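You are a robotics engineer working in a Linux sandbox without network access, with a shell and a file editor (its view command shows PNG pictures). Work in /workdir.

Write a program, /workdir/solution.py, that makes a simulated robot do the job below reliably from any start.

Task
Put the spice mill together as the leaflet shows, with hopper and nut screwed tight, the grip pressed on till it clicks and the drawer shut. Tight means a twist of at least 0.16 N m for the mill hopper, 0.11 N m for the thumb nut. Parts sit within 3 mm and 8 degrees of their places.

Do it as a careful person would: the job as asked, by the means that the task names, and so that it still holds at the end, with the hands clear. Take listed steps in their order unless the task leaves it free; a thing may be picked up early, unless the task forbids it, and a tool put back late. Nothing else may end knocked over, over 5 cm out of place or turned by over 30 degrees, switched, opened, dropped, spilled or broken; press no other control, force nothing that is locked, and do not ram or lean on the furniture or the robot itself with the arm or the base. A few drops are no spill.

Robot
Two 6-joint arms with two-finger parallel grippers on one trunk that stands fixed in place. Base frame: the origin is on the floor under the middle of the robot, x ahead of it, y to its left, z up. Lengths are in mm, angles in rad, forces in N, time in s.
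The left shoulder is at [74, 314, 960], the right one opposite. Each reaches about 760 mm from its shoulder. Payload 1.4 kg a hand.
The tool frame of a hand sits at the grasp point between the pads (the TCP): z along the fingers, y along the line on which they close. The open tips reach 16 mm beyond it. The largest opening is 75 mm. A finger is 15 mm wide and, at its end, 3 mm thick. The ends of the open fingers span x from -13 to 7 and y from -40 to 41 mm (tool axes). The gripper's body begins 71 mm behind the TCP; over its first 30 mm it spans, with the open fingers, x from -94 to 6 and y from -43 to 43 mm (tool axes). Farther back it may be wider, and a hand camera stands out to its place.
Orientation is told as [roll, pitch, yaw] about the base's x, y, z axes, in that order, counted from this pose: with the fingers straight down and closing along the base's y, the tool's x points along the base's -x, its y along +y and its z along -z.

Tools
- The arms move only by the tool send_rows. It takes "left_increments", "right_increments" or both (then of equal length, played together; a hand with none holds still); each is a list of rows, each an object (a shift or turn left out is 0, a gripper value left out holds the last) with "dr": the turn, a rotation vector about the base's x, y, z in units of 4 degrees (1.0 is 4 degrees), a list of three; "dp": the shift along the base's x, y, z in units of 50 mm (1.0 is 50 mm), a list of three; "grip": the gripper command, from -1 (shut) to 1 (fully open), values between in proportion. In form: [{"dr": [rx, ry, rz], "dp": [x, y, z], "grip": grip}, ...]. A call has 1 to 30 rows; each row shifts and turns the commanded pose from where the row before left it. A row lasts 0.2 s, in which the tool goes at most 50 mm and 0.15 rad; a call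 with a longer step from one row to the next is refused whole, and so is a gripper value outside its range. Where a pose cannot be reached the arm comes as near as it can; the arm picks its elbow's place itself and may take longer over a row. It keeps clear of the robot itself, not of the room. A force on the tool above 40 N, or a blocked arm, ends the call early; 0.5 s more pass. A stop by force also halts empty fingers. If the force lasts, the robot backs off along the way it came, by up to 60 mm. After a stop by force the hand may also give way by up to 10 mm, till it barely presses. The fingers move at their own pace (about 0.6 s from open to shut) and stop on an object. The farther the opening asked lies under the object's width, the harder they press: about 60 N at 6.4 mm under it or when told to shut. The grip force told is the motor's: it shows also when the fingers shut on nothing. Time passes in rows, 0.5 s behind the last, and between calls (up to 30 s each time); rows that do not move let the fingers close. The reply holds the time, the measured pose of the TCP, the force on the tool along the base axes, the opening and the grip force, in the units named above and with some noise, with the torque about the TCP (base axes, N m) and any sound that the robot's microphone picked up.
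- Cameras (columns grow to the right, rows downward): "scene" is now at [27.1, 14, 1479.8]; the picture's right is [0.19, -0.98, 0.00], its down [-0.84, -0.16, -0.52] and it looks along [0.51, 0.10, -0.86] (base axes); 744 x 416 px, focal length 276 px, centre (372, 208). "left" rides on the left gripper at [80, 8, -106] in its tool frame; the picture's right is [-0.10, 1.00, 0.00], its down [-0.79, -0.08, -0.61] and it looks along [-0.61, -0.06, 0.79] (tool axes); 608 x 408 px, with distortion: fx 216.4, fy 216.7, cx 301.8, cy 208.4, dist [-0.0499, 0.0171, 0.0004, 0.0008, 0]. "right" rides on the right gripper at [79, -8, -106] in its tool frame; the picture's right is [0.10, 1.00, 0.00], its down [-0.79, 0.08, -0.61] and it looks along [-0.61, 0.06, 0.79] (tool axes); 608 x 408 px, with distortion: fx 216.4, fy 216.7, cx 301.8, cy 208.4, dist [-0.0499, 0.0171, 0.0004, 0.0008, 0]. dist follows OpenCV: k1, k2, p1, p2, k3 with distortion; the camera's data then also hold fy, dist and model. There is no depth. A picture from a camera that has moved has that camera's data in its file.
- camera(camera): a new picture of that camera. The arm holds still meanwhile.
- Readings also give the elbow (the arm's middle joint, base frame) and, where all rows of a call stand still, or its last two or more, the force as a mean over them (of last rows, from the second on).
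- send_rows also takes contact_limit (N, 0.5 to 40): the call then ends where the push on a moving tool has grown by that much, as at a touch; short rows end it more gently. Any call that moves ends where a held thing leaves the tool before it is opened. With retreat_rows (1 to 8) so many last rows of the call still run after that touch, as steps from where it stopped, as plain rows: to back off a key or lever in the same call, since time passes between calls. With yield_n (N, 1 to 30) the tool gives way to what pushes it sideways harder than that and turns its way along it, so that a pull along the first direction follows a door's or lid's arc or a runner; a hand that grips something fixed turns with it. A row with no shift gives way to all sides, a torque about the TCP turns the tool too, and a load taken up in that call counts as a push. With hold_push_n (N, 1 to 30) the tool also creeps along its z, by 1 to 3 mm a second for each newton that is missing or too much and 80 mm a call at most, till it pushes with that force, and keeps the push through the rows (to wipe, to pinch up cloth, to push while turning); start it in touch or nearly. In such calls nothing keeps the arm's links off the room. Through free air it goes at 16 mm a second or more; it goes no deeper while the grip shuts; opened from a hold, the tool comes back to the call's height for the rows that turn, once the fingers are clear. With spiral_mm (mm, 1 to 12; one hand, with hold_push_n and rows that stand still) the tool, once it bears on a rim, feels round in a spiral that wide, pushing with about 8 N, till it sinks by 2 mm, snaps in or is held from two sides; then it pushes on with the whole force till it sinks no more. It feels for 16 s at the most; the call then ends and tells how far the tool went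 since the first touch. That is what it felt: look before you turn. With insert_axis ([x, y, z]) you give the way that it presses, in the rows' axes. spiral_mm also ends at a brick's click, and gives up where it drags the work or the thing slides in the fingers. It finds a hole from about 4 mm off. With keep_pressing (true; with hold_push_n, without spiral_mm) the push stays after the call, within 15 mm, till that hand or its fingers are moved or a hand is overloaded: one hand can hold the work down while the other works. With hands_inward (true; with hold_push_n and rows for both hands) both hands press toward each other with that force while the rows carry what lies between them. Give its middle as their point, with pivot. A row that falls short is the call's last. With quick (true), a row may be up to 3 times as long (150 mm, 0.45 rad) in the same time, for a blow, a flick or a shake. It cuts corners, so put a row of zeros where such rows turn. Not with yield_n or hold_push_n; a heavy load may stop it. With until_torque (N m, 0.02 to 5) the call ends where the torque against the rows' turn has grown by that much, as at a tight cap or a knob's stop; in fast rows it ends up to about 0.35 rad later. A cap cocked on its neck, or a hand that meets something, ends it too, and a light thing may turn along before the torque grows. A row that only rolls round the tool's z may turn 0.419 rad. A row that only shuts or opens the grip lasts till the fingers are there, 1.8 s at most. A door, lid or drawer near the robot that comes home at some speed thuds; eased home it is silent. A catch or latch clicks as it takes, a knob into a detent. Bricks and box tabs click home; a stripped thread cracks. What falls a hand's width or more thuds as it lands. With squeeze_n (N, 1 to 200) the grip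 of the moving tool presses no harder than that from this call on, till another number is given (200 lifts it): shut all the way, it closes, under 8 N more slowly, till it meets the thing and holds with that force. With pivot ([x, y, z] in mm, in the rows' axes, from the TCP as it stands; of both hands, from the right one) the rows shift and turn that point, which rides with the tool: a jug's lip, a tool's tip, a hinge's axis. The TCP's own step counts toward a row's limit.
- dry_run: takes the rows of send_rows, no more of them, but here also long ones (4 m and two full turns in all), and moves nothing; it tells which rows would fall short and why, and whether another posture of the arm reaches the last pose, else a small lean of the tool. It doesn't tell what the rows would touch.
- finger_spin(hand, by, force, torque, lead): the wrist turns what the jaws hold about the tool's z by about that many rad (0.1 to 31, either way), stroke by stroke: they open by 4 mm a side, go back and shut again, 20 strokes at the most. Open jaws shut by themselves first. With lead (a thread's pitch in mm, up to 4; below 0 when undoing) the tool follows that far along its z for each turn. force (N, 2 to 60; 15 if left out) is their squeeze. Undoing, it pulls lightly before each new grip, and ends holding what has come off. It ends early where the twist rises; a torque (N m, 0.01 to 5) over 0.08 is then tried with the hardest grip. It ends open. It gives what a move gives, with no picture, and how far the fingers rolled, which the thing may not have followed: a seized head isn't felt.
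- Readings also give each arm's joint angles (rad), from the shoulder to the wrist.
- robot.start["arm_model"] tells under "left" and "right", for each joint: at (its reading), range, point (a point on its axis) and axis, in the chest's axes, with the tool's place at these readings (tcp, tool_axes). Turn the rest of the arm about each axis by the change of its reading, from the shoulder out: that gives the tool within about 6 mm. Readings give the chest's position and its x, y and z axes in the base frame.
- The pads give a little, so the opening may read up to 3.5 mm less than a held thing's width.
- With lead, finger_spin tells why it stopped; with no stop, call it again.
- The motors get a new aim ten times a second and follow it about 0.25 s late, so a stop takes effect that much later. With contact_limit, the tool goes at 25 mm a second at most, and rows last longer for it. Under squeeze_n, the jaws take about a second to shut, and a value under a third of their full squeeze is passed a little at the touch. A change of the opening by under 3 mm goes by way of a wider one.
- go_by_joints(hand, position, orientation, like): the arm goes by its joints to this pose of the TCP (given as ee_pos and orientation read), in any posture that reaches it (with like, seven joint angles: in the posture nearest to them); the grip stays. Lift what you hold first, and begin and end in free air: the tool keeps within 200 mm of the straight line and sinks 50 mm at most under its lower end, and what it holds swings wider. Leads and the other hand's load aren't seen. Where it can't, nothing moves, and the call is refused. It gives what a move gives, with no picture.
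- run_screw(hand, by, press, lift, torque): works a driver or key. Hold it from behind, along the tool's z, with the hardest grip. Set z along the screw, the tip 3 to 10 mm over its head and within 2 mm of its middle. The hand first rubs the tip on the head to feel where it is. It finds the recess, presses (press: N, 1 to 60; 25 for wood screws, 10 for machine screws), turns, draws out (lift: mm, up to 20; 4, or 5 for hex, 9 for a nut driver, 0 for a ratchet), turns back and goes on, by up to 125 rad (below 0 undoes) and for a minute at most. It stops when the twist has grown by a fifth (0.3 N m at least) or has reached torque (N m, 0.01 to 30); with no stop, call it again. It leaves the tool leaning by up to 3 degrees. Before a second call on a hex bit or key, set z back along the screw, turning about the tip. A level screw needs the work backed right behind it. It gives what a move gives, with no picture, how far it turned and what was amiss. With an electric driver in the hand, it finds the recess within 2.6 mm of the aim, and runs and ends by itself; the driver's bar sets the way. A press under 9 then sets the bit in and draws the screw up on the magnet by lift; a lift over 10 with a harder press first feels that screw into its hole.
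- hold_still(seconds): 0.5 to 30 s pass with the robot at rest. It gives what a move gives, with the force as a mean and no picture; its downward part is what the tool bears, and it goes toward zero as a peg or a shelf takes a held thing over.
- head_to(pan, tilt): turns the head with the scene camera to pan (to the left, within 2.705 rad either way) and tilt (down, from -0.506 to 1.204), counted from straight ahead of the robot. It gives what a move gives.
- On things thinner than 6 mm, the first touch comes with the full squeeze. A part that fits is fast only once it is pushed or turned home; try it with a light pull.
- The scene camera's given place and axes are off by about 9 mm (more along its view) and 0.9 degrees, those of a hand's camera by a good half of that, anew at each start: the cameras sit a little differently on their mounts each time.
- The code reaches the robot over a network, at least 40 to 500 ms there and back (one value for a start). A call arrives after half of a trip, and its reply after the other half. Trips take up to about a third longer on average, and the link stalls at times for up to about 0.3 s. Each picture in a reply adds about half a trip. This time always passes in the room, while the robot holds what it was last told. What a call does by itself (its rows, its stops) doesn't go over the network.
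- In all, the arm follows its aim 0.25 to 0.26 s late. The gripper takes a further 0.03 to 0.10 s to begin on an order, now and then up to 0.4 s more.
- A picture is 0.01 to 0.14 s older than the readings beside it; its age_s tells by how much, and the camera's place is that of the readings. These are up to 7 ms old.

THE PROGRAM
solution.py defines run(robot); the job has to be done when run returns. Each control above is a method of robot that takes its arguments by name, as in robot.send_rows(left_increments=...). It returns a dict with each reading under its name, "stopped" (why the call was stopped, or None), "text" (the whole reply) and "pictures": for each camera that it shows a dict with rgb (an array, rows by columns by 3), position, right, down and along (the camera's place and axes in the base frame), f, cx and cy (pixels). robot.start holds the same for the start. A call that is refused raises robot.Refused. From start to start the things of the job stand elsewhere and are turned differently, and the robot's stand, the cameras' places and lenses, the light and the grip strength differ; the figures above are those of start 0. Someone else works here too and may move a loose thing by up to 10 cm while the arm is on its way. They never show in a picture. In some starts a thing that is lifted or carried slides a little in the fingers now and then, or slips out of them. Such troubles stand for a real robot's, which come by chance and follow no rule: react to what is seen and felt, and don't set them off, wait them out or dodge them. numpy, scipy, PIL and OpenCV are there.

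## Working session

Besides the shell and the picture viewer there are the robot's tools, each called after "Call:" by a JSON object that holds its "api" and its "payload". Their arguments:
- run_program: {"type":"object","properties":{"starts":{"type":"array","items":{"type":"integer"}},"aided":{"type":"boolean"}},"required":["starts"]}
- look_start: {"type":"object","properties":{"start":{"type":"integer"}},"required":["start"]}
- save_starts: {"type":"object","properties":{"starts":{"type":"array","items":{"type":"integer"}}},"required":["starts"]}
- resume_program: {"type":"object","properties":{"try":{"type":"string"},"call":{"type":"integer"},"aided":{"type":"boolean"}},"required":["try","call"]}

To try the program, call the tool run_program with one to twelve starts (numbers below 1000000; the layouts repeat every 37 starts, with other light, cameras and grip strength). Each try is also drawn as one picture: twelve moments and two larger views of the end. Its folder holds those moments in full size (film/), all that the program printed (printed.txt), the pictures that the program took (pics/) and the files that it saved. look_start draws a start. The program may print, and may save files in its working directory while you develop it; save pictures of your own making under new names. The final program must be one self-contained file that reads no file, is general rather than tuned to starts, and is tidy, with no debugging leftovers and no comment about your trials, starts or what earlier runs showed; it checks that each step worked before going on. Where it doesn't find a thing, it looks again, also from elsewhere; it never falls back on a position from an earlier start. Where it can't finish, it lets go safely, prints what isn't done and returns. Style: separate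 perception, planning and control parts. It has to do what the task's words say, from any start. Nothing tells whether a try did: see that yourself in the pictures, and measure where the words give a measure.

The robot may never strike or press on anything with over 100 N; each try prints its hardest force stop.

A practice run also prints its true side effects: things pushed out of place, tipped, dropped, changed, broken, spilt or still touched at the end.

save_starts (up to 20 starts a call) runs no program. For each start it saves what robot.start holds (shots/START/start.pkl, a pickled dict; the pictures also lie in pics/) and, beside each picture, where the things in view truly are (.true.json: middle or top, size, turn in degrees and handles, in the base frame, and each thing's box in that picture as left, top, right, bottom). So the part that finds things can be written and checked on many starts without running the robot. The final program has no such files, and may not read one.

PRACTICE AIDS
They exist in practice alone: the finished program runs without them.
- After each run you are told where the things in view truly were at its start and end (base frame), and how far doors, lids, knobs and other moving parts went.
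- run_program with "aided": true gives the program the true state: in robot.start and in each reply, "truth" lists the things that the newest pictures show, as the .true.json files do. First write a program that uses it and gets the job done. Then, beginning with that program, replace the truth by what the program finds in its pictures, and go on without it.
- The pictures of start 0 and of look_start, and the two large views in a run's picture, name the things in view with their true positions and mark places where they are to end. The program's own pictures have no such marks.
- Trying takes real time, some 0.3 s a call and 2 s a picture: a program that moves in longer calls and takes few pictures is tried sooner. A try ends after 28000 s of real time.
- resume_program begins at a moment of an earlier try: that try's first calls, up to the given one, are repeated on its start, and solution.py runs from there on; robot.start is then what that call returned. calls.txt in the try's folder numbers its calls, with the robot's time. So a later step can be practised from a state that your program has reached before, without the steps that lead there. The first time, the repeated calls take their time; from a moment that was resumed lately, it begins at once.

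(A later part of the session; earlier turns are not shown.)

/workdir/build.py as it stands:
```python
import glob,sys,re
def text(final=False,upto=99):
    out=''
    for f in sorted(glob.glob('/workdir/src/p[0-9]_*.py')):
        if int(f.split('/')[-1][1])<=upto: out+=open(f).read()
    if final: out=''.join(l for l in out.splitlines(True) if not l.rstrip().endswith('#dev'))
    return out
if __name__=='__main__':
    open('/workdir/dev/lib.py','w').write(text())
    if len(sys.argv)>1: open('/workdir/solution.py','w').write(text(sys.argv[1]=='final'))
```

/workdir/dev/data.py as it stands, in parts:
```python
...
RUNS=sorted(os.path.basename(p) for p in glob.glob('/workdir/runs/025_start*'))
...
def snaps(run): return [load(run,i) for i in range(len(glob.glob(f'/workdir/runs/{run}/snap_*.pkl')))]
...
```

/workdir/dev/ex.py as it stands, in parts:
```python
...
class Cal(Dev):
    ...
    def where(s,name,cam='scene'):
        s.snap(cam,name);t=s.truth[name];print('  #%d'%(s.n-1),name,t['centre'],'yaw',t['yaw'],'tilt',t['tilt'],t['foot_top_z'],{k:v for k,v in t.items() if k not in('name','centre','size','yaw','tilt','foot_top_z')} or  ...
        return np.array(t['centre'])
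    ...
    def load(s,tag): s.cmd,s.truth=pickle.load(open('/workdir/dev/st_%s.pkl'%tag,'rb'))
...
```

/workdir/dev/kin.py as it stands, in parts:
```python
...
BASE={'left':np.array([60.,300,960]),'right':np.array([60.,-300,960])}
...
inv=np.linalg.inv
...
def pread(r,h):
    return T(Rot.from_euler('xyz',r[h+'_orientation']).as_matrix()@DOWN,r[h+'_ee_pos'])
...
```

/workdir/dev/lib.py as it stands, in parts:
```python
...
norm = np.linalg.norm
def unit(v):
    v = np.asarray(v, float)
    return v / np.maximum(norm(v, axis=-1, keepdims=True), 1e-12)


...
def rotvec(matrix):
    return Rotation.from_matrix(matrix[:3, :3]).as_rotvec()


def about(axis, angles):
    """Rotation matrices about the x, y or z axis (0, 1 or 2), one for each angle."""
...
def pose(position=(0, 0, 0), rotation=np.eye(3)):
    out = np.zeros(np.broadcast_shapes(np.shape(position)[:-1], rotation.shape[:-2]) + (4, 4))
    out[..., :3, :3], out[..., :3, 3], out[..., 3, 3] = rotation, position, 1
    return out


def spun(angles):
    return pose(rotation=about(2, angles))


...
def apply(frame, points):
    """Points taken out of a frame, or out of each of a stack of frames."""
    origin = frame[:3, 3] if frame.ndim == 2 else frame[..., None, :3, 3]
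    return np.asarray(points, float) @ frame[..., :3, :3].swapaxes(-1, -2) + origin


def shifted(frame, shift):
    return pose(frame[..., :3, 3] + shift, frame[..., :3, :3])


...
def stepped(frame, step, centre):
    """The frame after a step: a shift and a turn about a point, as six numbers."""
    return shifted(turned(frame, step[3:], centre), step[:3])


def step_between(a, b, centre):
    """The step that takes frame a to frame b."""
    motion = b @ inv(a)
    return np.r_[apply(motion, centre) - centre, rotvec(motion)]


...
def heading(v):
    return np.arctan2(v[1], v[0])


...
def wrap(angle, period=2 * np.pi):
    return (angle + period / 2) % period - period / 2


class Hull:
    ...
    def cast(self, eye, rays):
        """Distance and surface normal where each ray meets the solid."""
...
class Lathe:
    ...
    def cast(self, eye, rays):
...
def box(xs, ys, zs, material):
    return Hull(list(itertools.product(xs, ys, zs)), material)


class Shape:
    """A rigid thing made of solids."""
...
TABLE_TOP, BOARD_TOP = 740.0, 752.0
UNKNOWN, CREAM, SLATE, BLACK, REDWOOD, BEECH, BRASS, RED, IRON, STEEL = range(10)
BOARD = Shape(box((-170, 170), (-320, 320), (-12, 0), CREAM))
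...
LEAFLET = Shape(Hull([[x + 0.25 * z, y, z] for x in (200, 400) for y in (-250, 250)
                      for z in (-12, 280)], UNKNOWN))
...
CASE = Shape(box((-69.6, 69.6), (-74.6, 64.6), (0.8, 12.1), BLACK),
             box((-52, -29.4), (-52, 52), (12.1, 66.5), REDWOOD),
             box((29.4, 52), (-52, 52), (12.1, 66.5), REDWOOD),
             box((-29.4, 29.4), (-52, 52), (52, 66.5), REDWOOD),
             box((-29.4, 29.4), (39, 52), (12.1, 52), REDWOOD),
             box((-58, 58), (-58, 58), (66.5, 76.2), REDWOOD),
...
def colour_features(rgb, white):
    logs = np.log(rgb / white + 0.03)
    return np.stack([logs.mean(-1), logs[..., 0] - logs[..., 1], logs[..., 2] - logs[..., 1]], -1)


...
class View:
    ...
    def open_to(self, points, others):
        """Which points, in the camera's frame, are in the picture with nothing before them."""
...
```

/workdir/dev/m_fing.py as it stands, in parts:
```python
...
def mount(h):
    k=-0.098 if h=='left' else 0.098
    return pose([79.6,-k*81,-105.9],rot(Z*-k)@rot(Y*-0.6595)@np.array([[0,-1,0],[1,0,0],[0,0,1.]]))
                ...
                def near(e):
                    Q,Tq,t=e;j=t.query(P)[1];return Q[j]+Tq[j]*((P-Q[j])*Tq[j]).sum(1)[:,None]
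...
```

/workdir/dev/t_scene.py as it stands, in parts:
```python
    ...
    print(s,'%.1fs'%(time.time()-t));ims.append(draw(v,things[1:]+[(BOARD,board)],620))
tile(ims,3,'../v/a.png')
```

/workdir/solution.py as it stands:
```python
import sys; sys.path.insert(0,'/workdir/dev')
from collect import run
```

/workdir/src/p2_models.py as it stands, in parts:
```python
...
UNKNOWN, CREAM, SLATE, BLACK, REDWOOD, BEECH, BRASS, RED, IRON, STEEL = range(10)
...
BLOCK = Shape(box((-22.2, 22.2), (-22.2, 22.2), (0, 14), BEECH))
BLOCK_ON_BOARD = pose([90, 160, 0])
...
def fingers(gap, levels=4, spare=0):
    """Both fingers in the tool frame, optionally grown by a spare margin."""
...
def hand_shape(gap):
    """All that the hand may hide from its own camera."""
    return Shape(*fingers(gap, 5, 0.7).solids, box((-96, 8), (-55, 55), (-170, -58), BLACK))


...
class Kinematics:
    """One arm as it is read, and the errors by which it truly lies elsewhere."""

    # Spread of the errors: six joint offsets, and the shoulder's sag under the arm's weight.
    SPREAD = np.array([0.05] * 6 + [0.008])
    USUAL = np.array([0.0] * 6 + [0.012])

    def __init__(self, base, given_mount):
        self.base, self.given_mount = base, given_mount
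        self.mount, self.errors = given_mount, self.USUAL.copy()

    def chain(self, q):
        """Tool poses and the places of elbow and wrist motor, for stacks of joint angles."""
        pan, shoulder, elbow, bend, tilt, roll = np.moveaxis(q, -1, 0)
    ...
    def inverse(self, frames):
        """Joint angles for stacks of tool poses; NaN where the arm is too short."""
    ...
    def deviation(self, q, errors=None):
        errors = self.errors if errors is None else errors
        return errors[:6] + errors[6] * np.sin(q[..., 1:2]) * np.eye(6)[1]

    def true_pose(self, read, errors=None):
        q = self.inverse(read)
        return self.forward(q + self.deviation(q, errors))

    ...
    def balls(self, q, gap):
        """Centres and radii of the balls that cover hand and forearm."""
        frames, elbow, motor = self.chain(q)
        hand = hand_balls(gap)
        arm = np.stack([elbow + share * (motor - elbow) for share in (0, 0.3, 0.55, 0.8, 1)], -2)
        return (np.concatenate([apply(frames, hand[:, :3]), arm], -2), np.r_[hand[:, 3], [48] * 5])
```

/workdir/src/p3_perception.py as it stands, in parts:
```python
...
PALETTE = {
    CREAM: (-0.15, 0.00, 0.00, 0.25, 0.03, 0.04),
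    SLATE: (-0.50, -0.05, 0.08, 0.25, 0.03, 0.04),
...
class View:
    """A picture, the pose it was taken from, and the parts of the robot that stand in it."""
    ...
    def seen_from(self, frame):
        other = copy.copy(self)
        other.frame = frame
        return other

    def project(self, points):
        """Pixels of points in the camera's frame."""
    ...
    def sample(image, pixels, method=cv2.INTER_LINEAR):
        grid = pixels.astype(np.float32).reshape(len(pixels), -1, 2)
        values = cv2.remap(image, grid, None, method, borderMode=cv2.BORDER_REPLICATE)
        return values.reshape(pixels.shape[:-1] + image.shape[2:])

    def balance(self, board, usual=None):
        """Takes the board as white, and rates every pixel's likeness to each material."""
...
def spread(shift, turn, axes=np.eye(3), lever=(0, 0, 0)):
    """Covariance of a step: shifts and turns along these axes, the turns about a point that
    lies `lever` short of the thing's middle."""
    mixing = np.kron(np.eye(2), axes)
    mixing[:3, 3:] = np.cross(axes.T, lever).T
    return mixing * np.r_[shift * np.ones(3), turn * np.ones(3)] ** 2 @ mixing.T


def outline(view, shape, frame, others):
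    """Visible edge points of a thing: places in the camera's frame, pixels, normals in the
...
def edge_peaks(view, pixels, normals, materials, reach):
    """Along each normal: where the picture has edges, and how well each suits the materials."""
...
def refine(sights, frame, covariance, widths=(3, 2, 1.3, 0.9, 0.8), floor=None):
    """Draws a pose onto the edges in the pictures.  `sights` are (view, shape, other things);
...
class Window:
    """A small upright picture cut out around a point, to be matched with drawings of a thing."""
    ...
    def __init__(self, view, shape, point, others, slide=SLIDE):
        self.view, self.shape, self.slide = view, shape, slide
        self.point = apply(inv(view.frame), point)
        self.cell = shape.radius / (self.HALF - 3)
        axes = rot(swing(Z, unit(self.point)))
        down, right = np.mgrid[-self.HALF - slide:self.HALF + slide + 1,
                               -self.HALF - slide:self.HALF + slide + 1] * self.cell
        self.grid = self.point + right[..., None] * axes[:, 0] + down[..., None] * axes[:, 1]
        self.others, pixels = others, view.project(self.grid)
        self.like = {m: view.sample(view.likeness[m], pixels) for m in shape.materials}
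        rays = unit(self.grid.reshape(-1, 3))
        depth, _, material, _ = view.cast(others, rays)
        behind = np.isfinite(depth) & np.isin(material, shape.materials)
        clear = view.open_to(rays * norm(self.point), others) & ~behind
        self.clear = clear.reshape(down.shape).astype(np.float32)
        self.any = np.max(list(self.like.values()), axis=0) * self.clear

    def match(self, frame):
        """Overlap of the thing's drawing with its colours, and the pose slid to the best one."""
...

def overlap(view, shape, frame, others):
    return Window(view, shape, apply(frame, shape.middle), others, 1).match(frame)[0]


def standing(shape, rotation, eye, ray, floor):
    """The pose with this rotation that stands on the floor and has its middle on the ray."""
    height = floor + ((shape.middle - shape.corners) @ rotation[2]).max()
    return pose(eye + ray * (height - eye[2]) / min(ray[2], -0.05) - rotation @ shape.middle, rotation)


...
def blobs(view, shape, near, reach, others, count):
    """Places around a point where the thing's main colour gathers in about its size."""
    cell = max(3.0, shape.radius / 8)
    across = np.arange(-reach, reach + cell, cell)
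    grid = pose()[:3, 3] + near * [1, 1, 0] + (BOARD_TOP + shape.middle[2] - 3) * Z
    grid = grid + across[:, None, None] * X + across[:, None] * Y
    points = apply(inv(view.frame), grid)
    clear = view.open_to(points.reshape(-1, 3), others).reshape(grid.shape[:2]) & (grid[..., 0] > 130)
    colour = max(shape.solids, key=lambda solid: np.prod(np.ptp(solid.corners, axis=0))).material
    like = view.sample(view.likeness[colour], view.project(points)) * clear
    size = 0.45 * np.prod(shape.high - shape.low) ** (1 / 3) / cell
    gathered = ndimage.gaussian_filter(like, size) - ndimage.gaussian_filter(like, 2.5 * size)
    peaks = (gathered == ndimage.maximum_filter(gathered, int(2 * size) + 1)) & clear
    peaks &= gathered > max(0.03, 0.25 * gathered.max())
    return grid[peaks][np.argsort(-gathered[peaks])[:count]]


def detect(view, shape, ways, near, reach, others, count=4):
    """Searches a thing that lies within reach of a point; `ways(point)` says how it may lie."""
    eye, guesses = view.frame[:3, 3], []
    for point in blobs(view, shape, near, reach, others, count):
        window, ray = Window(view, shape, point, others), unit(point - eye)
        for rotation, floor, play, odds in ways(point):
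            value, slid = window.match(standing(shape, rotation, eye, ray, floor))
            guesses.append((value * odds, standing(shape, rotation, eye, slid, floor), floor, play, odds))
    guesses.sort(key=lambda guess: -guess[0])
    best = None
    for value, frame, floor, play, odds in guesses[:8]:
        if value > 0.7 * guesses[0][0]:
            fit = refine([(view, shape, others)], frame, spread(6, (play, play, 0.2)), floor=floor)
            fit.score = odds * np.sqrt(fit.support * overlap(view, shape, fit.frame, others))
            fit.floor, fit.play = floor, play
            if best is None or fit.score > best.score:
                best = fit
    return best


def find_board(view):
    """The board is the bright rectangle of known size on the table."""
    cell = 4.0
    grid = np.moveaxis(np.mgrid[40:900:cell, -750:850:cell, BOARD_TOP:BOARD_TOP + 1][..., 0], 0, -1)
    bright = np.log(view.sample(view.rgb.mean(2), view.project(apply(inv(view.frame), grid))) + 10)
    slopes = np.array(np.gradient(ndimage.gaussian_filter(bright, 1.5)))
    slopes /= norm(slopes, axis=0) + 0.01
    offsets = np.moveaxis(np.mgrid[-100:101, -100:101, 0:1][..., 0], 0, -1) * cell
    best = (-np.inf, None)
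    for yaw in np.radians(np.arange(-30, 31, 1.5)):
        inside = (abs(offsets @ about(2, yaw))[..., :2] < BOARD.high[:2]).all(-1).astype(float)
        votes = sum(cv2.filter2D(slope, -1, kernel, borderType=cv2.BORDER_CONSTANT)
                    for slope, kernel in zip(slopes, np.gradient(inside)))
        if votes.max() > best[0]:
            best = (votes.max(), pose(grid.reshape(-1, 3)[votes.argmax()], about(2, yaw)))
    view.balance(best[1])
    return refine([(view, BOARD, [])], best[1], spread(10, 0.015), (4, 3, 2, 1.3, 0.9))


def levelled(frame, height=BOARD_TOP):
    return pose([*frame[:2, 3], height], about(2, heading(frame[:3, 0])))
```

View /workdir/v/b.png

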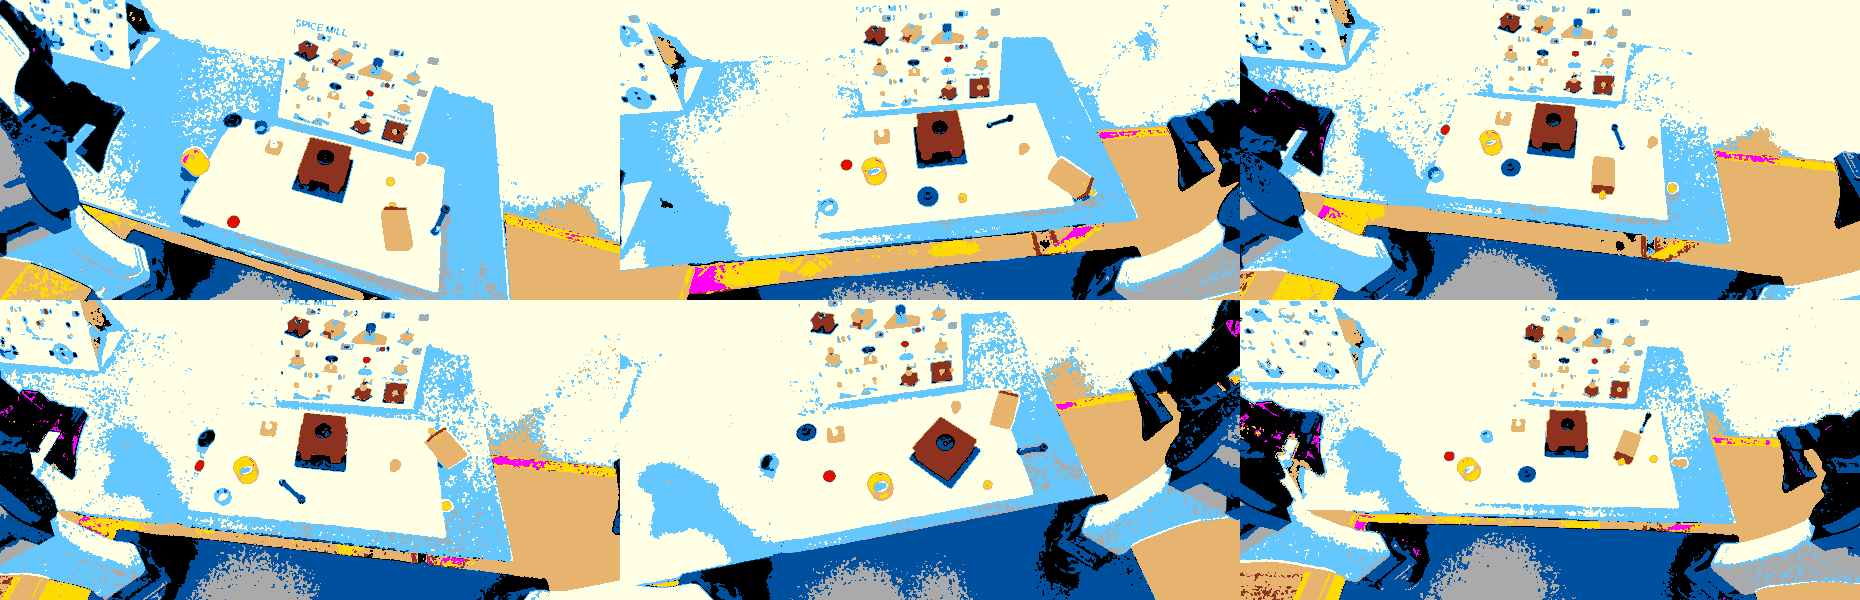

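```bash
cd /workdir; python3 - <<'E'
s=open('src/p3_perception.py').read()
s=s.replace('''def find_board(view):''','''def track(view, shape, frame, covariance, others, slide=Window.SLIDE):
    """Finds a thing whose pose is known to within a wide covariance."""
    middle, eye = apply(frame, shape.middle), view.frame[:3, 3]
    window = Window(view, shape, middle, others, slide)
    turns = np.linalg.cholesky(covariance[3:, 3:] + 1e-12 * np.eye(3)).T
    ray = unit(middle - eye)
    steps = [np.r_[ray * np.sqrt(ray @ covariance[:3, :3] @ ray), 0, 0, 0]]
    steps += [np.r_[0, 0, 0, turn] for turn in turns if norm(turn) > 0.03]
    guesses = []
    for step in [np.zeros(6)] + [size * step for step in steps for size in (-1.3, 1.3)]:
        guess = stepped(frame, step, middle)
        value, slid = window.match(guess)
        guesses.append((value, shifted(guess, (slid - ray) * norm(middle + step[:3] - eye))))
    guesses.sort(key=lambda guess: -guess[0])
    fits = [refine([(view, shape, others)], guess, covariance, (4, 3, 3, 2, 1.3, 0.9, 0.8))
            for _, guess in guesses[:3]]
    return max((rated(fit, view, shape, others) for fit in fits), key=lambda fit: fit.score)


def find_fingers(views, gaps, mount):
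    """The pose of the fingers in the camera's frame, from pictures with several openings."""
    cuff = [(Shape(box((-110, 20), (-80, 80), (-90, -41), BLACK)), np.eye(4))]
    sights = [(view.seen_from(mount), fingers(gap), cuff) for view, gap in zip(views, gaps)]
    for view, _, _ in sights:
        view.own_hand = []
    fit = refine(sights, np.eye(4), spread((4, 5, 6), 0.004), (7, 6, 5, 4, 3, 2, 1.5, 1, 0.8))
    return Sighting(sights[0][0], sights[0][1], fit)


class Sighting:
    """A fit as the camera has it, with the weight that it deserves in the calibration."""

    def __init__(self, view, shape, fit, wobble=(0.7, 0.002)):
        self.given, self.middle, self.support = view.given, shape.middle, fit.support
        self.seen = inv(view.frame) @ fit.frame
        axes = np.kron(np.eye(2), view.frame[:3, :3])
        sharp = axes.T @ fit.information @ axes
        blur = spread(*wobble, lever=apply(self.seen, shape.middle))
        values, vectors = np.linalg.eigh(sharp @ np.linalg.inv(np.eye(6) + blur @ sharp))
        self.root = np.sqrt(np.maximum(values, 0))[:, None] * vectors.T

    def misfit(self, expected):
        return self.root @ step_between(expected, self.seen, apply(self.seen, self.middle))


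class Calibration:
    """Finds joint errors, camera mounts and the places of case and board that best explain
    all sightings of them."""
    MOUNT, HEAD, PLACE = [4, 5, 6] + [0.005] * 3, [7] * 3 + [0.012] * 3, [30, 30, 0.05]

    def __init__(self, arms, case, board):
        self.arms, self.first = arms, {"case": case, "board": board}
        self.places, self.head = dict(self.first), np.eye(4)
        self.sightings = []
        self.scale = np.concatenate([Kinematics.SPREAD, self.MOUNT] * 2 + [self.HEAD] + [self.PLACE] * 2)
        self.values = np.zeros(len(self.scale))

    def add(self, camera, thing, sighting):
        self.sightings.append((camera, thing, sighting))

    def adopt(self, values):
        blocks = iter(np.split(values * self.scale, np.cumsum([7, 6, 7, 6, 6, 3])))
        for arm in self.arms.values():
            arm.errors, step = arm.USUAL + next(blocks), next(blocks)
            arm.mount = stepped(arm.given_mount, step, arm.given_mount[:3, 3])
        self.head = stepped(np.eye(4), next(blocks), np.zeros(3))
        for (thing, frame), (x, y, yaw) in zip(self.first.items(), blocks):
            self.places[thing] = shifted(frame, [x, y, 0]) @ spun(yaw)

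    def camera(self, name, given):
        """Where a camera truly is."""
        if name not in self.arms:
            return given @ self.head
        arm = self.arms[name]
        return arm.true_pose(given @ inv(arm.given_mount)) @ arm.mount

    def misfits(self, values):
        self.adopt(values)
        return np.concatenate([values] + [
            sighting.misfit(inv(self.arms[camera].mount) if thing == "fingers"
                            else inv(self.camera(camera, sighting.given)) @ self.places[thing])
            for camera, thing, sighting in self.sightings])

    def solve(self, rounds=3):
        """Gauss-Newton steps in which sightings that disagree with the rest count for less."""
        count = len(self.values)
        for index in range(rounds):
            misfits = self.misfits(self.values)
            slopes = np.array([self.misfits(self.values + 1e-4 * nudge) - misfits
                               for nudge in np.eye(count)]).T / 1e-4
            step, weights = np.zeros(count), np.ones(len(misfits))
            for _ in range(6):
                step = np.linalg.lstsq(slopes * weights[:, None], -misfits * weights, rcond=None)[0]
                left = ((misfits + slopes @ step)[count:].reshape(-1, 6) ** 2).sum(1)
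                weights[count:] = np.repeat((1 + left / 15) ** -0.5, 6)
            self.values = self.values + step
        return norm(self.misfits(self.values)[count:].reshape(-1, 6), axis=1)


def find_board(view):''')
s=s.replace('''def standing(shape''','''def rated(fit, view, shape, others):
    """The fit with its score, in which edges and colours count alike."""
    window = Window(view, shape, apply(fit.frame, shape.middle), others, 1)
    fit.score = np.sqrt(fit.support * max(window.match(fit.frame)[0], 0))
    return fit


def standing(shape''')
s=s.replace('''def overlap(view, shape, frame, others):
    return Window(view, shape, apply(frame, shape.middle), others, 1).match(frame)[0]


''','')
s=s.replace('''            fit.score = odds * np.sqrt(fit.support * overlap(view, shape, fit.frame, others))
''','''            fit.score = odds * rated(fit, view, shape, others).score
''')
open('src/p3_perception.py','w').write(s)
E
python3 build.py
cat > dev/t_cal.py <<'E'
from data import *
import kin,sys
from m_fing import mount
def robot_balls(K,read,view,skip=None):
    B=[]
    for h in K:
        if h==skip: continue
        q=K[h].inverse(kin.pread(read,h));c,r=K[h].balls(q+K[h].deviation(q),75);B.append(np.c_[apply(inv(view.frame),c),r+15])
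    return np.vstack(B)
def mkview(C,d,white={}):
    v=View(d['pic']);h=d['cam'];v.frame=C.camera(h,v.given)
    if h!='scene': v.own_hand=[(hand_shape(round(d['read'][h+'_finger_gap'])),inv(C.arms[h].mount))]
    v.balls=robot_balls(C.arms,d['read'],v,h);v.balance(C.places['board'],white.get(h));white[h]=v.white
    return v
def calibrate(run,verbose=True):
    S=snaps(run);d=S[0];v=View(d['pic']);t=time.time();b=find_board(v);board=levelled(b.frame)
    K={h:Kinematics(kin.BASE[h],mount(h)) for h in('left','right')}
    C=Calibration(K,board,board);C.add('scene','board',Sighting(v,BOARD,b,(0.3,0.0005)));C.solve(2);board=C.places['board'];v=mkview(C,d)
    ways=lambda p:[(R,BOARD_TOP,0.004,1) for R in about(2,np.arange(24)*np.pi/12)]
    T=d['truth']['spice mill case']
    c=detect(v,CASE,ways,np.array(T['centre']),60,[(LEAFLET,board)],2);C.first['case']=levelled(c.frame);C.add('scene','case',Sighting(v,CASE,c,(0.3,0.0005)));C.solve(1)
    sc=[];V=[]
    for h in K:
        D=[d for d in S if d['cam']==h and d['tag']=='case'];W=[]
        for k,d in enumerate(D):
            v=mkview(C,d);f=track(v,CASE,C.places['case'],spread(18,0.06) if k<3 else spread(8,0.04),[],16);sc.append(f.score);W.append(v)
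            C.add(h,'case',Sighting(v,CASE,f));C.solve(1);V.append((h,v))
        f=find_fingers(W,[round(d[ 'read'][h+'_finger_gap'],1) for d in D],K[h].given_mount);C.add(h,'fingers',f);sc.append(f.support)
    r=C.solve(2);bs=[]
    for h,v in V:
        v.frame=C.camera(h,v.given);f=refine([(v,BOARD,[(CASE,C.places['case'])])],C.places['board'],spread(2,0.004),(3,2,1.3,0.9));bs.append(f.support)
        C.add(h,'board',Sighting(v,BOARD,f))
    r2=C.solve(2);cs=C.places['case']
    if verbose:
        print(run,'%.1fs'%(time.time()-t),'score',np.array(sc),'board',np.array(bs));print('  res',r2.round(1))
        print('  case err',(apply(cs,CASE.middle)-T['centre'])[:2],wrap(np.degrees(heading(cs[:3,0]))-T['yaw'],360).round(2),'board rel',apply(inv(C.places['board']),apply(cs,CASE.middle)),np.degrees(heading(C.places['board'][:3,0])).round(2),'head',C.head[:3,3],np.degrees(rotvec(C.head)))
        for h in K: print('  ',h,np.degrees(K[h].errors),K[h].mount[:3,3]-K[h].given_mount[:3,3],np.degrees(rotvec(K[h].mount@inv(K[h].given_mount))))
    return C
if __name__=='__main__':
    for run in RUNS[int(sys.argv[1])::2]:
        C=calibrate(run);pickle.dump(C,open(f'cal_{run}.pkl','wb'))
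E
cd dev; export OMP_NUM_THREADS=1; python3 t_cal.py 0 > o1.txt 2>&1 & cd /workdir/dev; OMP_NUM_THREADS=1 python3 t_cal.py 1 > o2.txt 2>&1; wait; cat o1.txt o2.txt
```

```text
025_start37 11.6s score [0.81 0.81 0.8  0.82 0.81 0.76 0.79 0.79 0.81 0.8  0.83 0.73] board [0.77 0.78 0.8  0.75 0.72 0.75 0.75 0.79 0.77 0.79]
  res [1.5 1.4 1.9 1.4 2.1 2.2 2.5 2.  1.9 2.  3.9 3.8 2.3 2.7 0.4 0.8 0.9 1.7 1.4 2.1 0.5 1.3 0.9 0.7]
  case err [11.17 -4.25] -0.27 board rel [46.44  0.51 44.4 ] -0.35 head [ 7.59 -5.1   4.09] [ 0.13  1.23 -0.34]
   left [-0.67  0.22 -1.28 -1.45  0.3  -0.79 -0.01] [ 3.65  5.02 -1.29] [-0.33  0.29 -0.11]
   right [-0.56 -0.34 -0.48 -0.77 -0.77 -0.46  0.25] [-2.97  5.83 -1.48] [0.14 0.82 0.05]
025_start43 9.7s score [0.84 0.84 0.8  0.82 0.82 0.77 0.79 0.82 0.8  0.8  0.82 0.76] board [0.7  0.83 0.82 0.77 0.84 0.82 0.83 0.84 0.78 0.81]
  res [1.1 1.4 2.3 1.  4.3 2.  2.5 3.1 2.2 3.5 3.1 2.8 1.7 1.8 1.  0.8 1.4 1.5 0.9 1.7 0.8 2.5 0.8 0.6]
  case err [  0.53 -21.3 ] -2.87 board rel [46.17  0.86 44.4 ] -2.32 head [ 0.13  0.35 -7.27] [-0.32  1.35  2.14]
   left [-3.57 -0.53 -0.41 -2.53  1.42 -0.94  0.29] [-2.92  0.46  4.41] [0.14 0.54 0.01]
   right [-3.37  0.5  -0.14  5.26  0.05  1.56  0.2 ] [-4.25  1.25  0.12] [-0.37  0.26 -0.04]
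025_start46 10.8s score [0.85 0.77 0.8  0.83 0.85 0.72 0.86 0.86 0.85 0.84 0.77 0.76] board [0.81 0.78 0.76 0.73 0.69 0.83 0.78 0.7  0.84 0.87]
  res [0.9 0.9 2.1 4.2 1.7 4.4 2.6 2.  2.4 1.5 2.2 1.5 2.8 1.6 0.7 0.9 0.3 1.1 1.  0.9 1.9 1.6 0.8 1.2]
  case err [-1.11 -6.34] -1.43 board rel [ -24.23 -122.38   44.4 ] -1.03 head [ 7.17 -1.06 -6.12] [-0.22  0.85  0.61]
   left [-1.42 -0.08 -0.48 -1.3   0.86 -1.34  0.17] [ 0.74 -1.68 -1.3 ] [-0.15  0.78  0.08]
   right [-1.04 -0.24 -0.22  1.13  0.03  2.84 -0.1 ] [-4.06 -0.32  0.6 ] [ 0.35  0.01 -0.04]
025_start48 9.3s score [0.83 0.83 0.84 0.84 0.84 0.78 0.82 0.82 0.8  0.81 0.74 0.76] board [0.83 0.79 0.76 0.77 0.77 0.78 0.71 0.73 0.76 0.78]
  res [0.9 0.8 1.6 2.6 2.3 1.9 2.3 2.5 1.5 1.8 2.4 3.1 3.4 2.2 0.8 0.5 0.3 1.3 1.1 0.9 2.6 1.6 1.3 1. ]
  case err [-3.29 -3.9 ] -0.94 board rel [ -40.79 -117.44   44.4 ] -0.46 head [ -4.27   1.87 -11.57] [0.07 0.18 0.77]
   left [-1.24  0.08 -0.42  0.45  1.77  1.22 -0.07] [ 9.83  1.34 -4.68] [-0.02  0.49 -0.06]
   right [-0.83  0.15 -0.55  2.9  -0.53 -1.32 -0.04] [-0.21 -0.14  1.31] [ 0.11  0.57 -0.  ]
025_start54 9.7s score [0.8  0.85 0.78 0.79 0.79 0.76 0.74 0.76 0.75 0.78 0.79 0.75] board [0.81 0.85 0.77 0.77 0.73 0.77 0.69 0.79 0.82 0.82]
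  res [1.3 1.2 1.6 3.  1.7 1.1 1.8 2.1 1.4 3.4 3.9 0.9 2.5 2.9 1.3 1.3 1.1 1.4 2.6 1.8 0.8 0.9 1.  0.6]
  case err [-3.04 13.28] 1.67 board rel [46.06  1.5  44.4 ] 1.46 head [  1.4    4.2  -10.68] [-0.31 -0.3  -0.76]
   left [ 1.64 -0.02 -0.5   2.21  0.77 -0.27 -0.01] [-0.47  6.72  2.16] [-0.18 -0.09 -0.09]
   right [ 0.76 -1.75  1.45 -2.67  2.79 -1.9   0.7 ] [ 5.03  2.31 -5.47] [-0.42  0.38 -0.06]
025_start62 10.4s score [0.81 0.86 0.82 0.8  0.84 0.75 0.8  0.84 0.79 0.82 0.85 0.77] board [0.84 0.79 0.8  0.77 0.79 0.79 0.79 0.73 0.85 0.84]
  res [0.5 0.8 2.6 1.7 3.4 2.6 1.1 1.6 2.3 0.9 2.8 3.9 2.3 1.9 0.6 1.  0.6 0.6 0.8 1.8 0.9 1.  0.6 0.8]
  case err [-1.5  10.35] 0.94 board rel [46.91  0.15 44.4 ] 0.93 head [ -2.63   4.27 -18.  ] [-0.16 -0.49 -0.99]
   left [ 0.04 -0.9   0.63  1.55  2.75 -0.1   0.43] [-6.38 -1.13 -4.1 ] [ 0.07 -0.11 -0.17]
   right [ 1.18 -0.77  0.38 -0.68 -0.53 -2.13  0.43] [1.81 1.46 4.3 ] [-0.12  0.39  0.02]
025_start39 10.1s score [0.82 0.84 0.81 0.8  0.83 0.75 0.82 0.79 0.83 0.81 0.83 0.77] board [0.82 0.84 0.82 0.85 0.85 0.86 0.81 0.78 0.85 0.81]
  res [1.  1.  2.1 1.1 1.6 3.  1.7 2.1 1.8 1.6 3.2 2.9 2.8 2.6 0.4 0.7 0.3 0.6 0.5 1.8 1.4 1.6 2.3 0.5]
  case err [ 0.33 -4.31] -0.85 board rel [46.88 -1.48 44.4 ] 0.09 head [-0.66 -5.55 -0.25] [0.39 0.19 0.27]
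   left [-0.2  -0.49 -0.02 -0.49 -1.34 -3.39  0.45] [-1.05  2.24  4.54] [-0.23  0.04 -0.13]
   right [-0.9  -0.06 -0.37  1.36  0.84  1.03  0.12] [ 3.49  1.45 -2.71] [0.23 0.35 0.  ]
025_start44 10.1s score [0.81 0.82 0.82 0.82 0.78 0.76 0.77 0.8  0.8  0.81 0.82 0.74] board [0.82 0.87 0.85 0.82 0.77 0.84 0.81 0.75 0.81 0.82]
  res [0.8 0.6 2.5 1.5 2.6 2.1 2.  2.1 2.1 3.2 4.1 2.7 4.  2.5 0.9 0.8 0.6 0.5 1.3 1.6 1.1 0.9 1.4 0.8]
  case err [ 4.2  -3.92] -0.51 board rel [46.69 -0.9  44.4 ] -0.41 head [ -0.7   -5.15 -13.65] [0.18 0.1  0.11]
   left [-1.26  0.14 -1.02 -0.38  1.81  0.41  0.  ] [ 3.12 -2.19 -1.39] [-0.23  0.21  0.03]
   right [-0.69  0.3  -1.06  1.25 -0.14  0.17  0.32] [ 2.31  2.61 -3.74] [0.1  0.37 0.04]
025_start47 9.9s score [0.8  0.8  0.84 0.8  0.82 0.75 0.78 0.79 0.82 0.82 0.81 0.76] board [0.87 0.85 0.84 0.8  0.79 0.8  0.84 0.85 0.8  0.82]
  res [1.  1.  3.  0.7 2.5 3.4 1.1 1.8 2.  1.  1.8 3.9 2.5 2.1 1.2 1.  1.1 2.  1.8 1.  2.5 2.1 1.5 1.1]
  case err [-5.3  -9.41] -0.93 board rel [46.05 -0.2  44.4 ] -0.88 head [  7.88  -1.31 -11.15] [0.37 0.39 0.14]
   left [-0.31 -0.28 -0.1   0.88 -1.29  5.81  0.15] [ 0.98  5.2  -3.68] [-0.36  0.08 -0.03]
   right [-0.66  0.13 -0.24  3.16 -1.66  1.82 -0.09] [ 5.87  0.65 -8.74] [-0.4   0.42  0.09]
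025_start51 8.1s score [0.8  0.79 0.78 0.75 0.8  0.75 0.79 0.81 0.8  0.77 0.8  0.75] board [0.85 0.82 0.77 0.76 0.72 0.77 0.83 0.75 0.8  0.79]
  res [1.1 0.9 3.  1.9 2.3 4.5 2.2 2.  2.1 1.1 2.9 2.  1.6 1.2 0.8 1.2 2.5 2.2 2.2 2.  0.8 1.9 1.2 0.6]
  case err [-5.09  2.31] -0.04 board rel [46.67  0.33 44.4 ] -0.1 head [ -3.9    8.12 -10.79] [ 0.15 -0.45 -1.17]
   left [-0.89 -0.04 -0.29  1.69  2.72 -1.18  0.22] [-2.56 -0.19  2.23] [-0.24  0.04  0.02]
   right [ 0.48 -0.35 -0.09  1.24 -0.59  1.24  0.14] [-1.86  2.8  -1.92] [-0.01  0.13 -0.15]
025_start60 10.0s score [0.79 0.81 0.77 0.79 0.78 0.73 0.76 0.78 0.77 0.8  0.81 0.72] board [0.76 0.81 0.75 0.73 0.69 0.72 0.75 0.73 0.75 0.74]
  res [1.1 0.9 2.1 2.3 2.8 1.8 1.9 3.1 2.3 1.1 4.5 1.8 2.2 4.5 1.2 0.5 1.2 1.4 1.6 1.2 1.8 2.1 0.9 1.2]
  case err [ 3.19 -3.62] -0.29 board rel [46.58  1.41 44.4 ] -0.1 head [-0.09  2.52 -0.81] [-0.03  0.76  0.82]
   left [-0.49  0.15 -1.13  0.7   0.39  2.23 -0.03] [-1.65  1.43 -3.54] [-0.41  0.31 -0.12]
   right [-0.54 -0.44  0.5   0.07  0.67  1.71  0.33] [-3.24 -0.33  2.56] [0.07 0.51 0.13]
025_start68 9.8s score [0.84 0.82 0.84 0.81 0.83 0.76 0.79 0.81 0.79 0.8  0.82 0.73] board [0.82 0.81 0.85 0.71 0.75 0.78 0.62 0.8  0.83 0.82]
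  res [0.8 0.9 1.1 1.5 1.4 2.8 2.4 2.3 2.1 1.9 4.3 2.2 3.  3.2 0.6 0.5 0.8 0.4 0.7 1.4 0.8 1.4 1.1 1.4]
  case err [  9.91 -10.68] -1.11 board rel [46.24  1.09 44.4 ] -1.11 head [ 2.28 -0.53 -4.34] [-0.25  0.19  0.48]
   left [-0.62 -0.13 -0.8  -2.08 -0.82  4.43  0.17] [ 0.95 -0.19 -6.24] [-0.31  0.17 -0.01]
   right [-1.01 -0.26  0.04  0.15 -0.93  2.38  0.09] [-0.18 -2.87 -2.05] [0.43 0.21 0.12]
```

```bash
cd /workdir; sed -i 's/SPREAD = np.array(\[0.05\] \* 6 + \[0.008\])/SPREAD = np.array([0.012, 0.012, 0.015, 0.04, 0.035, 0.045, 0.006])/; s/USUAL = np.array(\[0.0\] \* 6 + \[0.012\])/USUAL = np.array([0.0] * 6 + [0.004])/' src/p2_models.py; python3 build.py
cat > dev/t_pal.py <<'E'
from t_cal import *
def truth_frame(C,d,name):
    T=d['truth']['spice mill case'];tc=pose(np.r_[T['centre'][:2],752],about(2,np.radians(T['yaw'])))@pose([0,5,0])
    W=C.places['case']@inv(tc);t=d['truth'][name];p=NAMES[name];R=about(2,np.radians(t['yaw']))
    F=pose(np.array(t['centre'])-R@p.shape.middle,R);F[2,3]=t['foot_top_z'][0]
    return W@F
if __name__=='__main__':
  out=[]
  for run in RUNS[int(sys.argv[1])::2]:
    C=calibrate(run,False);pickle.dump(C,open(f'cal_{run}.pkl','wb'));ws=[]
    for d in snaps(run):
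        v=mkview(C,d);board=C.places['board'];ws.append(v.white.mean())
        things=[(CASE,C.places['case']),(BLOCK,board@BLOCK_ON_BOARD)];bad=[]
        for n,p in NAMES.items():
            F=truth_frame(C,d,n)
            if d['truth'][n]['tilt']==0: things.append((p.shape,F))
            else: bad.append((Shape(box((-70,70),(-70,70),(-5,60),UNKNOWN)),pose(apply(F,p.shape.middle)*[1,1,0]+740*Z)))
        good=[]
        for i,(s,F) in enumerate(things):
            c=apply(inv(v.frame)@F,s.middle)
            if not v.open_to(c[None],[])[0] or (d['cam']!='scene' and norm(c)>380): bad.append((s,F));continue
            f=refine([(v,s,things[:i]+things[i+1:])],F,spread((3,3,2),(0.005,0.005,0.03)),(4,3,2,1.3,0.9))
            (good if f.support>0.6 else bad).append((s,f.frame))
        table=(Shape(box((-160,230),(-520,410),(-20,-12),SLATE)),board)
        allt=good+[(BOARD,board),table]+bad+[(LEAFLET,board)]
        H,W=v.rgb.shape[:2];px=np.mgrid[0:H,0:W][::-1].reshape(2,-1).T
        rays=v.rays(px);dep,_,mat,own=v.cast(allt,rays);ok=v.open_to(rays*np.minimum(dep,3000)[:,None]*0.98,[])
        M=np.where(ok&(own<len(good)+2)&(dep<900),mat+16*own,0).reshape(H,W)
        k=3 if d['cam']=='scene' else 5
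        keep=(ndimage.minimum_filter(M,k-1)==ndimage.maximum_filter(M,k-1))&(M>0)
        ft=colour_features(cv2.GaussianBlur(v.rgb,(0,0),0.6),v.white)
        for m in np.unique(M[keep]):
            f=ft[keep&(M==m)];f=f[np.random.permutation(len(f))[:200]]
            s=allt[m//16][0];nm=[k for k,x in globals().items() if x is s and k.isupper()]
            out.append((run,d['cam'],m%16,nm[0] if nm else 'TABLE',f))
    print(run,np.array(ws).round(0))
  pickle.dump(out,open('pal%s.pkl'%sys.argv[1],'wb'))
E
cd dev; export OMP_NUM_THREADS=1; python3 t_pal.py 0 > o1.txt 2>&1 & cd /workdir/dev; OMP_NUM_THREADS=1 python3 t_pal.py 1 > o2.txt 2>&1; wait; cat o1.txt o2.txt; python3 - <<'E'
import pickle,numpy as np,collections
np.set_printoptions(precision=2,suppress=True,linewidth=170)
O=pickle.load(open('pal0.pkl','rb'))+pickle.load(open('pal1.pkl','rb'))
G=collections.defaultdict(list)
for run,cam,m,n,f in O: G[m,n,cam=='scene'].append(f)
for k in sorted(G):
    f=np.vstack(G[k]);p=np.percentile(f,[5,16,50,84,95],axis=0);print(k,len(f),p[:,0],p[:,1],p[:,2])
E
```

```text
025_start37 [216. 178. 191. 186. 183. 188. 164. 143. 143. 186. 189. 203. 175. 194. 179. 175. 190. 179. 163. 183.]
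025_start43 [205. 188. 199. 195. 199. 184. 191. 172. 201. 190. 177. 190. 179. 197. 214. 205. 195. 166. 188. 196.]
025_start46 [197. 187. 186. 183. 182. 185. 192. 188. 174. 182. 196. 194. 181. 200. 194. 224. 189. 195. 192. 205.]
025_start48 [176. 173. 154. 155. 177. 170. 160. 149. 152. 165. 164. 195. 175. 170. 194. 192. 184. 190. 176. 192.]
025_start54 [153. 184. 168. 195. 181. 188. 188. 169. 176. 182. 173. 164. 173. 171. 168. 185. 170. 166. 141. 158.]
025_start62 [200. 184. 197. 186. 174. 163. 156. 131. 176. 171. 202. 182. 179. 195. 203. 203. 198. 198. 201. 190.]
025_start39 [148. 184. 186. 176. 163. 154. 161. 147. 171. 158. 172. 174. 157. 174. 166. 181. 164. 160. 168. 152.]
025_start44 [174. 179. 183. 175. 171. 174. 159. 160. 167. 156. 173. 171. 203. 174. 186. 181. 181. 177. 186. 167.]
025_start47 [167. 179. 163. 172. 160. 156. 138. 149. 178. 172. 163. 163. 156. 161. 177. 173. 143. 171. 157. 162.]
025_start51 [218. 212. 213. 224. 199. 228. 214. 207. 198. 229. 215. 217. 222. 219. 215. 213. 228. 219. 210. 216.]
025_start60 [170. 151. 168. 146. 150. 163. 158. 130. 130. 160. 152. 149. 146. 163. 151. 143. 149. 155. 163. 147.]
025_start68 [200. 150. 159. 173. 161. 161. 161. 141. 161. 159. 161. 200. 168. 186. 189. 189. 131. 181. 163. 174.]
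(np.int64(1), 'BOARD', False) 45600 [-0.48 -0.22 -0.01  0.06  0.11] [-0.01 -0.01  0.    0.01  0.03] [-0.05 -0.02 -0.    0.01  0.01]
(np.int64(1), 'BOARD', True) 2400 [-0.23 -0.07  0.01  0.07  0.09] [-0.01 -0.01 -0.    0.01  0.02] [-0.02 -0.01  0.    0.01  0.02]
(np.int64(2), 'TABLE', False) 44873 [-0.77 -0.52 -0.29 -0.17 -0.1 ] [-0.03 -0.03 -0.02  0.    0.07] [-0.05  0.01  0.03  0.04  0.06]
(np.int64(2), 'TABLE', True) 2213 [-1.15 -0.35 -0.19 -0.14 -0.1 ] [-0.04 -0.03 -0.02 -0.    0.16] [-0.18  0.02  0.04  0.06  0.07]
(np.int64(3), 'CASE', False) 32600 [-2.55 -2.04 -1.56 -1.26 -1.11] [-0.05 -0.03 -0.    0.07  0.19] [-0.09 -0.02  0.06  0.1   0.11]
(np.int64(3), 'CASE', True) 2400 [-1.9  -1.68 -1.38 -1.19 -0.88] [-0.05 -0.03 -0.    0.11  0.3 ] [-0.11 -0.02  0.06  0.09  0.11]
(np.int64(3), 'COVER', False) 8400 [-2.2  -1.74 -1.33 -1.19 -1.1 ] [-0.05 -0.04 -0.02  0.01  0.04] [-0.02  0.03  0.08  0.1   0.11]
(np.int64(3), 'COVER', True) 1717 [-1.75 -1.39 -1.22 -1.14 -0.73] [-0.04 -0.04 -0.01  0.01  0.03] [-0.04 -0.    0.06  0.09  0.1 ]
(np.int64(3), 'CRANK', False) 7339 [-2.02 -1.77 -1.47 -1.23 -1.11] [-0.05 -0.03 -0.01  0.02  0.05] [-0.05 -0.01  0.04  0.08  0.1 ]
(np.int64(3), 'CRANK', True) 419 [-1.49 -1.35 -1.15 -0.94 -0.68] [-0.07 -0.06 -0.02  0.02  0.05] [-0.11 -0.03  0.03  0.08  0.1 ]
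(np.int64(4), 'CASE', False) 32600 [-1.72 -1.52 -1.16 -0.84 -0.74] [0.42 0.46 0.51 0.55 0.58] [-0.36 -0.32 -0.26 -0.21 -0.16]
(np.int64(4), 'CASE', True) 2400 [-1.31 -1.07 -0.92 -0.81 -0.76] [0.41 0.46 0.51 0.55 0.58] [-0.32 -0.29 -0.23 -0.18 -0.14]
(np.int64(4), 'DRAWER', False) 7035 [-1.82 -1.53 -1.16 -0.87 -0.74] [0.32 0.38 0.47 0.54 0.61] [-0.49 -0.35 -0.23 -0.14 -0.09]
(np.int64(4), 'DRAWER', True) 636 [-1.34 -1.24 -1.01 -0.83 -0.71] [0.18 0.29 0.39 0.45 0.49] [-0.4  -0.32 -0.22 -0.14 -0.08]
(np.int64(5), 'BLOCK', False) 12064 [-1.3  -1.1  -0.85 -0.62 -0.53] [0.23 0.24 0.26 0.29 0.3 ] [-0.42 -0.38 -0.34 -0.3  -0.27]
(np.int64(5), 'BLOCK', True) 525 [-1.08 -0.98 -0.74 -0.61 -0.51] [0.08 0.14 0.23 0.26 0.28] [-0.38 -0.33 -0.27 -0.17 -0.09]
(np.int64(5), 'DRAWER', False) 7600 [-1.53 -1.24 -0.86 -0.57 -0.38] [0.17 0.19 0.23 0.28 0.34] [-0.59 -0.47 -0.37 -0.29 -0.23]
(np.int64(5), 'DRAWER', True) 1600 [-0.92 -0.82 -0.67 -0.54 -0.4 ] [0.13 0.17 0.2  0.24 0.26] [-0.43 -0.39 -0.31 -0.23 -0.17]
(np.int64(5), 'GRIP', False) 7844 [-1.11 -0.97 -0.63 -0.33 -0.22] [0.16 0.18 0.21 0.24 0.25] [-0.42 -0.39 -0.34 -0.28 -0.23]
(np.int64(5), 'GRIP', True) 714 [-0.82 -0.62 -0.44 -0.32 -0.25] [0.13 0.16 0.19 0.22 0.23] [-0.37 -0.35 -0.29 -0.23 -0.18]
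(np.int64(6), 'DRAWER', False) 3335 [-2.   -1.6  -1.15 -0.7  -0.27] [0.11 0.2  0.28 0.37 0.58] [-1.6  -1.38 -1.1  -0.76 -0.53]
(np.int64(6), 'DRAWER', True) 151 [-1.64 -1.2  -0.87 -0.5  -0.19] [0.06 0.11 0.2  0.28 0.39] [-0.91 -0.77 -0.53 -0.3  -0.19]
(np.int64(6), 'HOPPER', False) 6000 [-2.2  -1.9  -1.09 -0.81 -0.64] [0.2  0.24 0.27 0.44 0.56] [-1.79 -1.51 -1.12 -0.85 -0.62]
(np.int64(6), 'HOPPER', True) 1407 [-1.84 -1.53 -0.89 -0.66 -0.51] [0.13 0.18 0.24 0.31 0.37] [-1.4  -1.13 -0.79 -0.45 -0.27]
(np.int64(6), 'NUT', False) 6196 [-1.52 -1.33 -1.03 -0.75 -0.37] [0.14 0.22 0.26 0.3  0.33] [-1.47 -1.26 -1.05 -0.81 -0.58]
(np.int64(6), 'NUT', True) 505 [-1.21 -1.04 -0.78 -0.45 -0.19] [0.09 0.12 0.19 0.25 0.28] [-1.15 -0.98 -0.66 -0.38 -0.25]
(np.int64(7), 'COLLAR', False) 5600 [-1.94 -1.43 -1.09 -0.88 -0.75] [0.68 0.85 1.06 1.17 1.22] [-0.19 -0.13 -0.08 -0.02  0.03]
(np.int64(7), 'COLLAR', True) 589 [-1.22 -1.04 -0.9  -0.71 -0.48] [0.26 0.51 0.88 1.02 1.06] [-0.12 -0.1  -0.05 -0.01  0.01]
(np.int64(8), 'RING', False) 6666 [-1.76 -1.48 -1.04 -0.8  -0.68] [-0.03 -0.01  0.01  0.03  0.06] [-0.08 -0.05 -0.01  0.02  0.05]
(np.int64(8), 'RING', True) 655 [-1.04 -0.97 -0.84 -0.69 -0.57] [-0.01 -0.01  0.    0.02  0.03] [-0.08 -0.04 -0.02 -0.    0.01]
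(np.int64(9), 'CRANK', False) 2632 [-1.   -0.77 -0.54 -0.34 -0.17] [-0.03 -0.01  0.    0.02  0.03] [-0.03 -0.01  0.    0.04  0.07]
(np.int64(9), 'CRANK', True) 26 [-1.2  -0.83 -0.52 -0.31 -0.01] [-0.03 -0.02 -0.01  0.01  0.02] [0.   0.02 0.03 0.04 0.05]
(np.int64(9), 'SPINDLE', False) 15178 [-0.85 -0.74 -0.57 -0.38 -0.25] [-0.01  0.01  0.03  0.06  0.08] [-0.06 -0.04 -0.01  0.01  0.05]
(np.int64(9), 'SPINDLE', True) 735 [-0.72 -0.64 -0.5  -0.37 -0.28] [-0.    0.01  0.03  0.1   0.17] [-0.18 -0.08 -0.03 -0.01  0.02]
```

```bash
cd /workdir; python3 - <<'E'
s=open('src/p3_perception.py').read()
a=s.index('    CREAM: (');b=s.index('}',a)
s=s[:a]+'''    CREAM: (-0.05, 0.00, 0.00, 0.20, 0.025, 0.030),
    SLATE: (-0.33, -0.015, 0.03, 0.20, 0.025, 0.030),
    BLACK: (-1.55, -0.01, 0.06, 0.36, 0.040, 0.055),
    REDWOOD: (-1.15, 0.50, -0.25, 0.33, 0.070, 0.075),
    BEECH: (-0.70, 0.22, -0.34, 0.33, 0.050, 0.085),
    BRASS: (-1.05, 0.26, -1.00, 0.45, 0.085, 0.300),
    RED: (-1.10, 0.95, -0.07, 0.30, 0.190, 0.060),
    IRON: (-1.00, 0.01, -0.015, 0.28, 0.028, 0.038),
    STEEL: (-0.55, 0.02, -0.01, 0.20, 0.032, 0.038),
'''+s[b:]
s=s.replace('''    grid = pose()[:3, 3] + near * [1, 1, 0] + (BOARD_TOP + shape.middle[2] - 3) * Z
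    grid = grid + across[:, None, None] * X + across[:, None] * Y
''','''    grid = (np.r_[near[:2], BOARD_TOP + shape.middle[2] - 3]
            + across[:, None, None] * X + across[:, None] * Y)
''')
s=s.replace('''    like = view.sample(view.likeness[colour], view.project(points)) * clear
    size = 0.45 * np.prod(shape.high - shape.low) ** (1 / 3) / cell
    gathered = ndimage.gaussian_filter(like, size) - ndimage.gaussian_filter(like, 2.5 * size)
''','''    pixels = view.project(points)
    like = view.sample(view.likeness[colour], pixels) * clear
    foreign = (1 - view.sample(view.likeness[[CREAM, SLATE, STEEL, IRON]].max(0), pixels)) * clear
    size = 0.45 * np.prod(shape.high - shape.low) ** (1 / 3) / cell
    gathered = ndimage.gaussian_filter(like, size) - ndimage.gaussian_filter(np.maximum(like, foreign), 3 * size)
''')
s=s.replace('''        self.any = np.max(list(self.like.values()), axis=0) * self.clear
''','''        foreign = 1 - view.sample(view.likeness[[CREAM, SLATE, STEEL]].max(0), pixels)
        self.any = np.max([*self.like.values(), 0.5 * foreign], axis=0) * self.clear
''')
open('src/p3_perception.py','w').write(s)
E
python3 build.py; cd dev; cat > t_b.py <<'E'
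from t_cal import *
import collections
R=collections.defaultdict(list)
for run in RUNS[:8]:
    C=pickle.load(open(f'cal_{run}.pkl','rb'))
    for d in snaps(run):
        if d['tag'] not in('case','scene'): continue
        v=mkview(C,d);B=C.places['board'];P,px,n,m=outline(v,BOARD,B,[(CASE,C.places['case'])])
        off,w=edge_peaks(v,px,n,m,3);best=off[np.arange(len(w)),w.argmax(1)];ok=w.max(1)>0.3
        L=apply(inv(B)@v.frame,P);eye=apply(inv(B),v.frame[:3,3])
        for l,p,u,nn,o in zip(L[ok],P[ok],px[ok],n[ok],best[ok]):
            ax=0 if abs(abs(l[0])-170)<.01 else 1;out=np.eye(3)[ax]*np.sign(l[ax]);k=(v.project(p+v.frame[:3,:3].T@B[:3,:3]@out)-u)@nn
            if abs(k)>0.2: R[d['cam']=='scene',ax,int(np.sign(l[ax])),round(l[2]),bool((eye-l)@out>0)].append(o/k)
for k in sorted(R):
    if len(R[k])>20: print(k,len(R[k]),np.percentile(R[k],[25,50,75]))
d=load('025_start47',19);v=View(d['pic']);cv2.imwrite('../v/a.png',cv2.resize(v.rgb[:,:,::-1][::-1,::-1][250:400,200:450],None,fx=4,fy=4,interpolation=cv2.INTER_CUBIC))
E
OMP_NUM_THREADS=1 python3 t_b.py
```

```text
(False, 0, -1, -12, True) 275 [-3.85 -1.62 -0.62]
(False, 0, -1, 0, False) 807 [-1.08  0.01  0.77]
(False, 0, -1, 0, True) 331 [-0.71  0.33  0.76]
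(False, 0, 1, 0, False) 1938 [-1.54 -0.54  0.25]
(False, 1, -1, 0, False) 500 [-0.35  0.96  2.18]
(False, 1, 1, 0, False) 348 [-0.23  1.37  3.  ]
(True, 0, -1, -12, True) 352 [-4.14 -3.66 -3.16]
(True, 0, -1, 0, True) 340 [0.01 0.24 0.64]
(True, 0, 1, 0, False) 288 [-0.31  0.17  0.55]
(True, 1, -1, 0, False) 163 [-0.55 -0.05  0.45]
(True, 1, 1, 0, False) 159 [0.07 0.52 1.16][ WARN:0@10.780] global loadsave.cpp:1063 imwrite_ Unsupported depth image for selected encoder is fallbacked to CV_8U.
```

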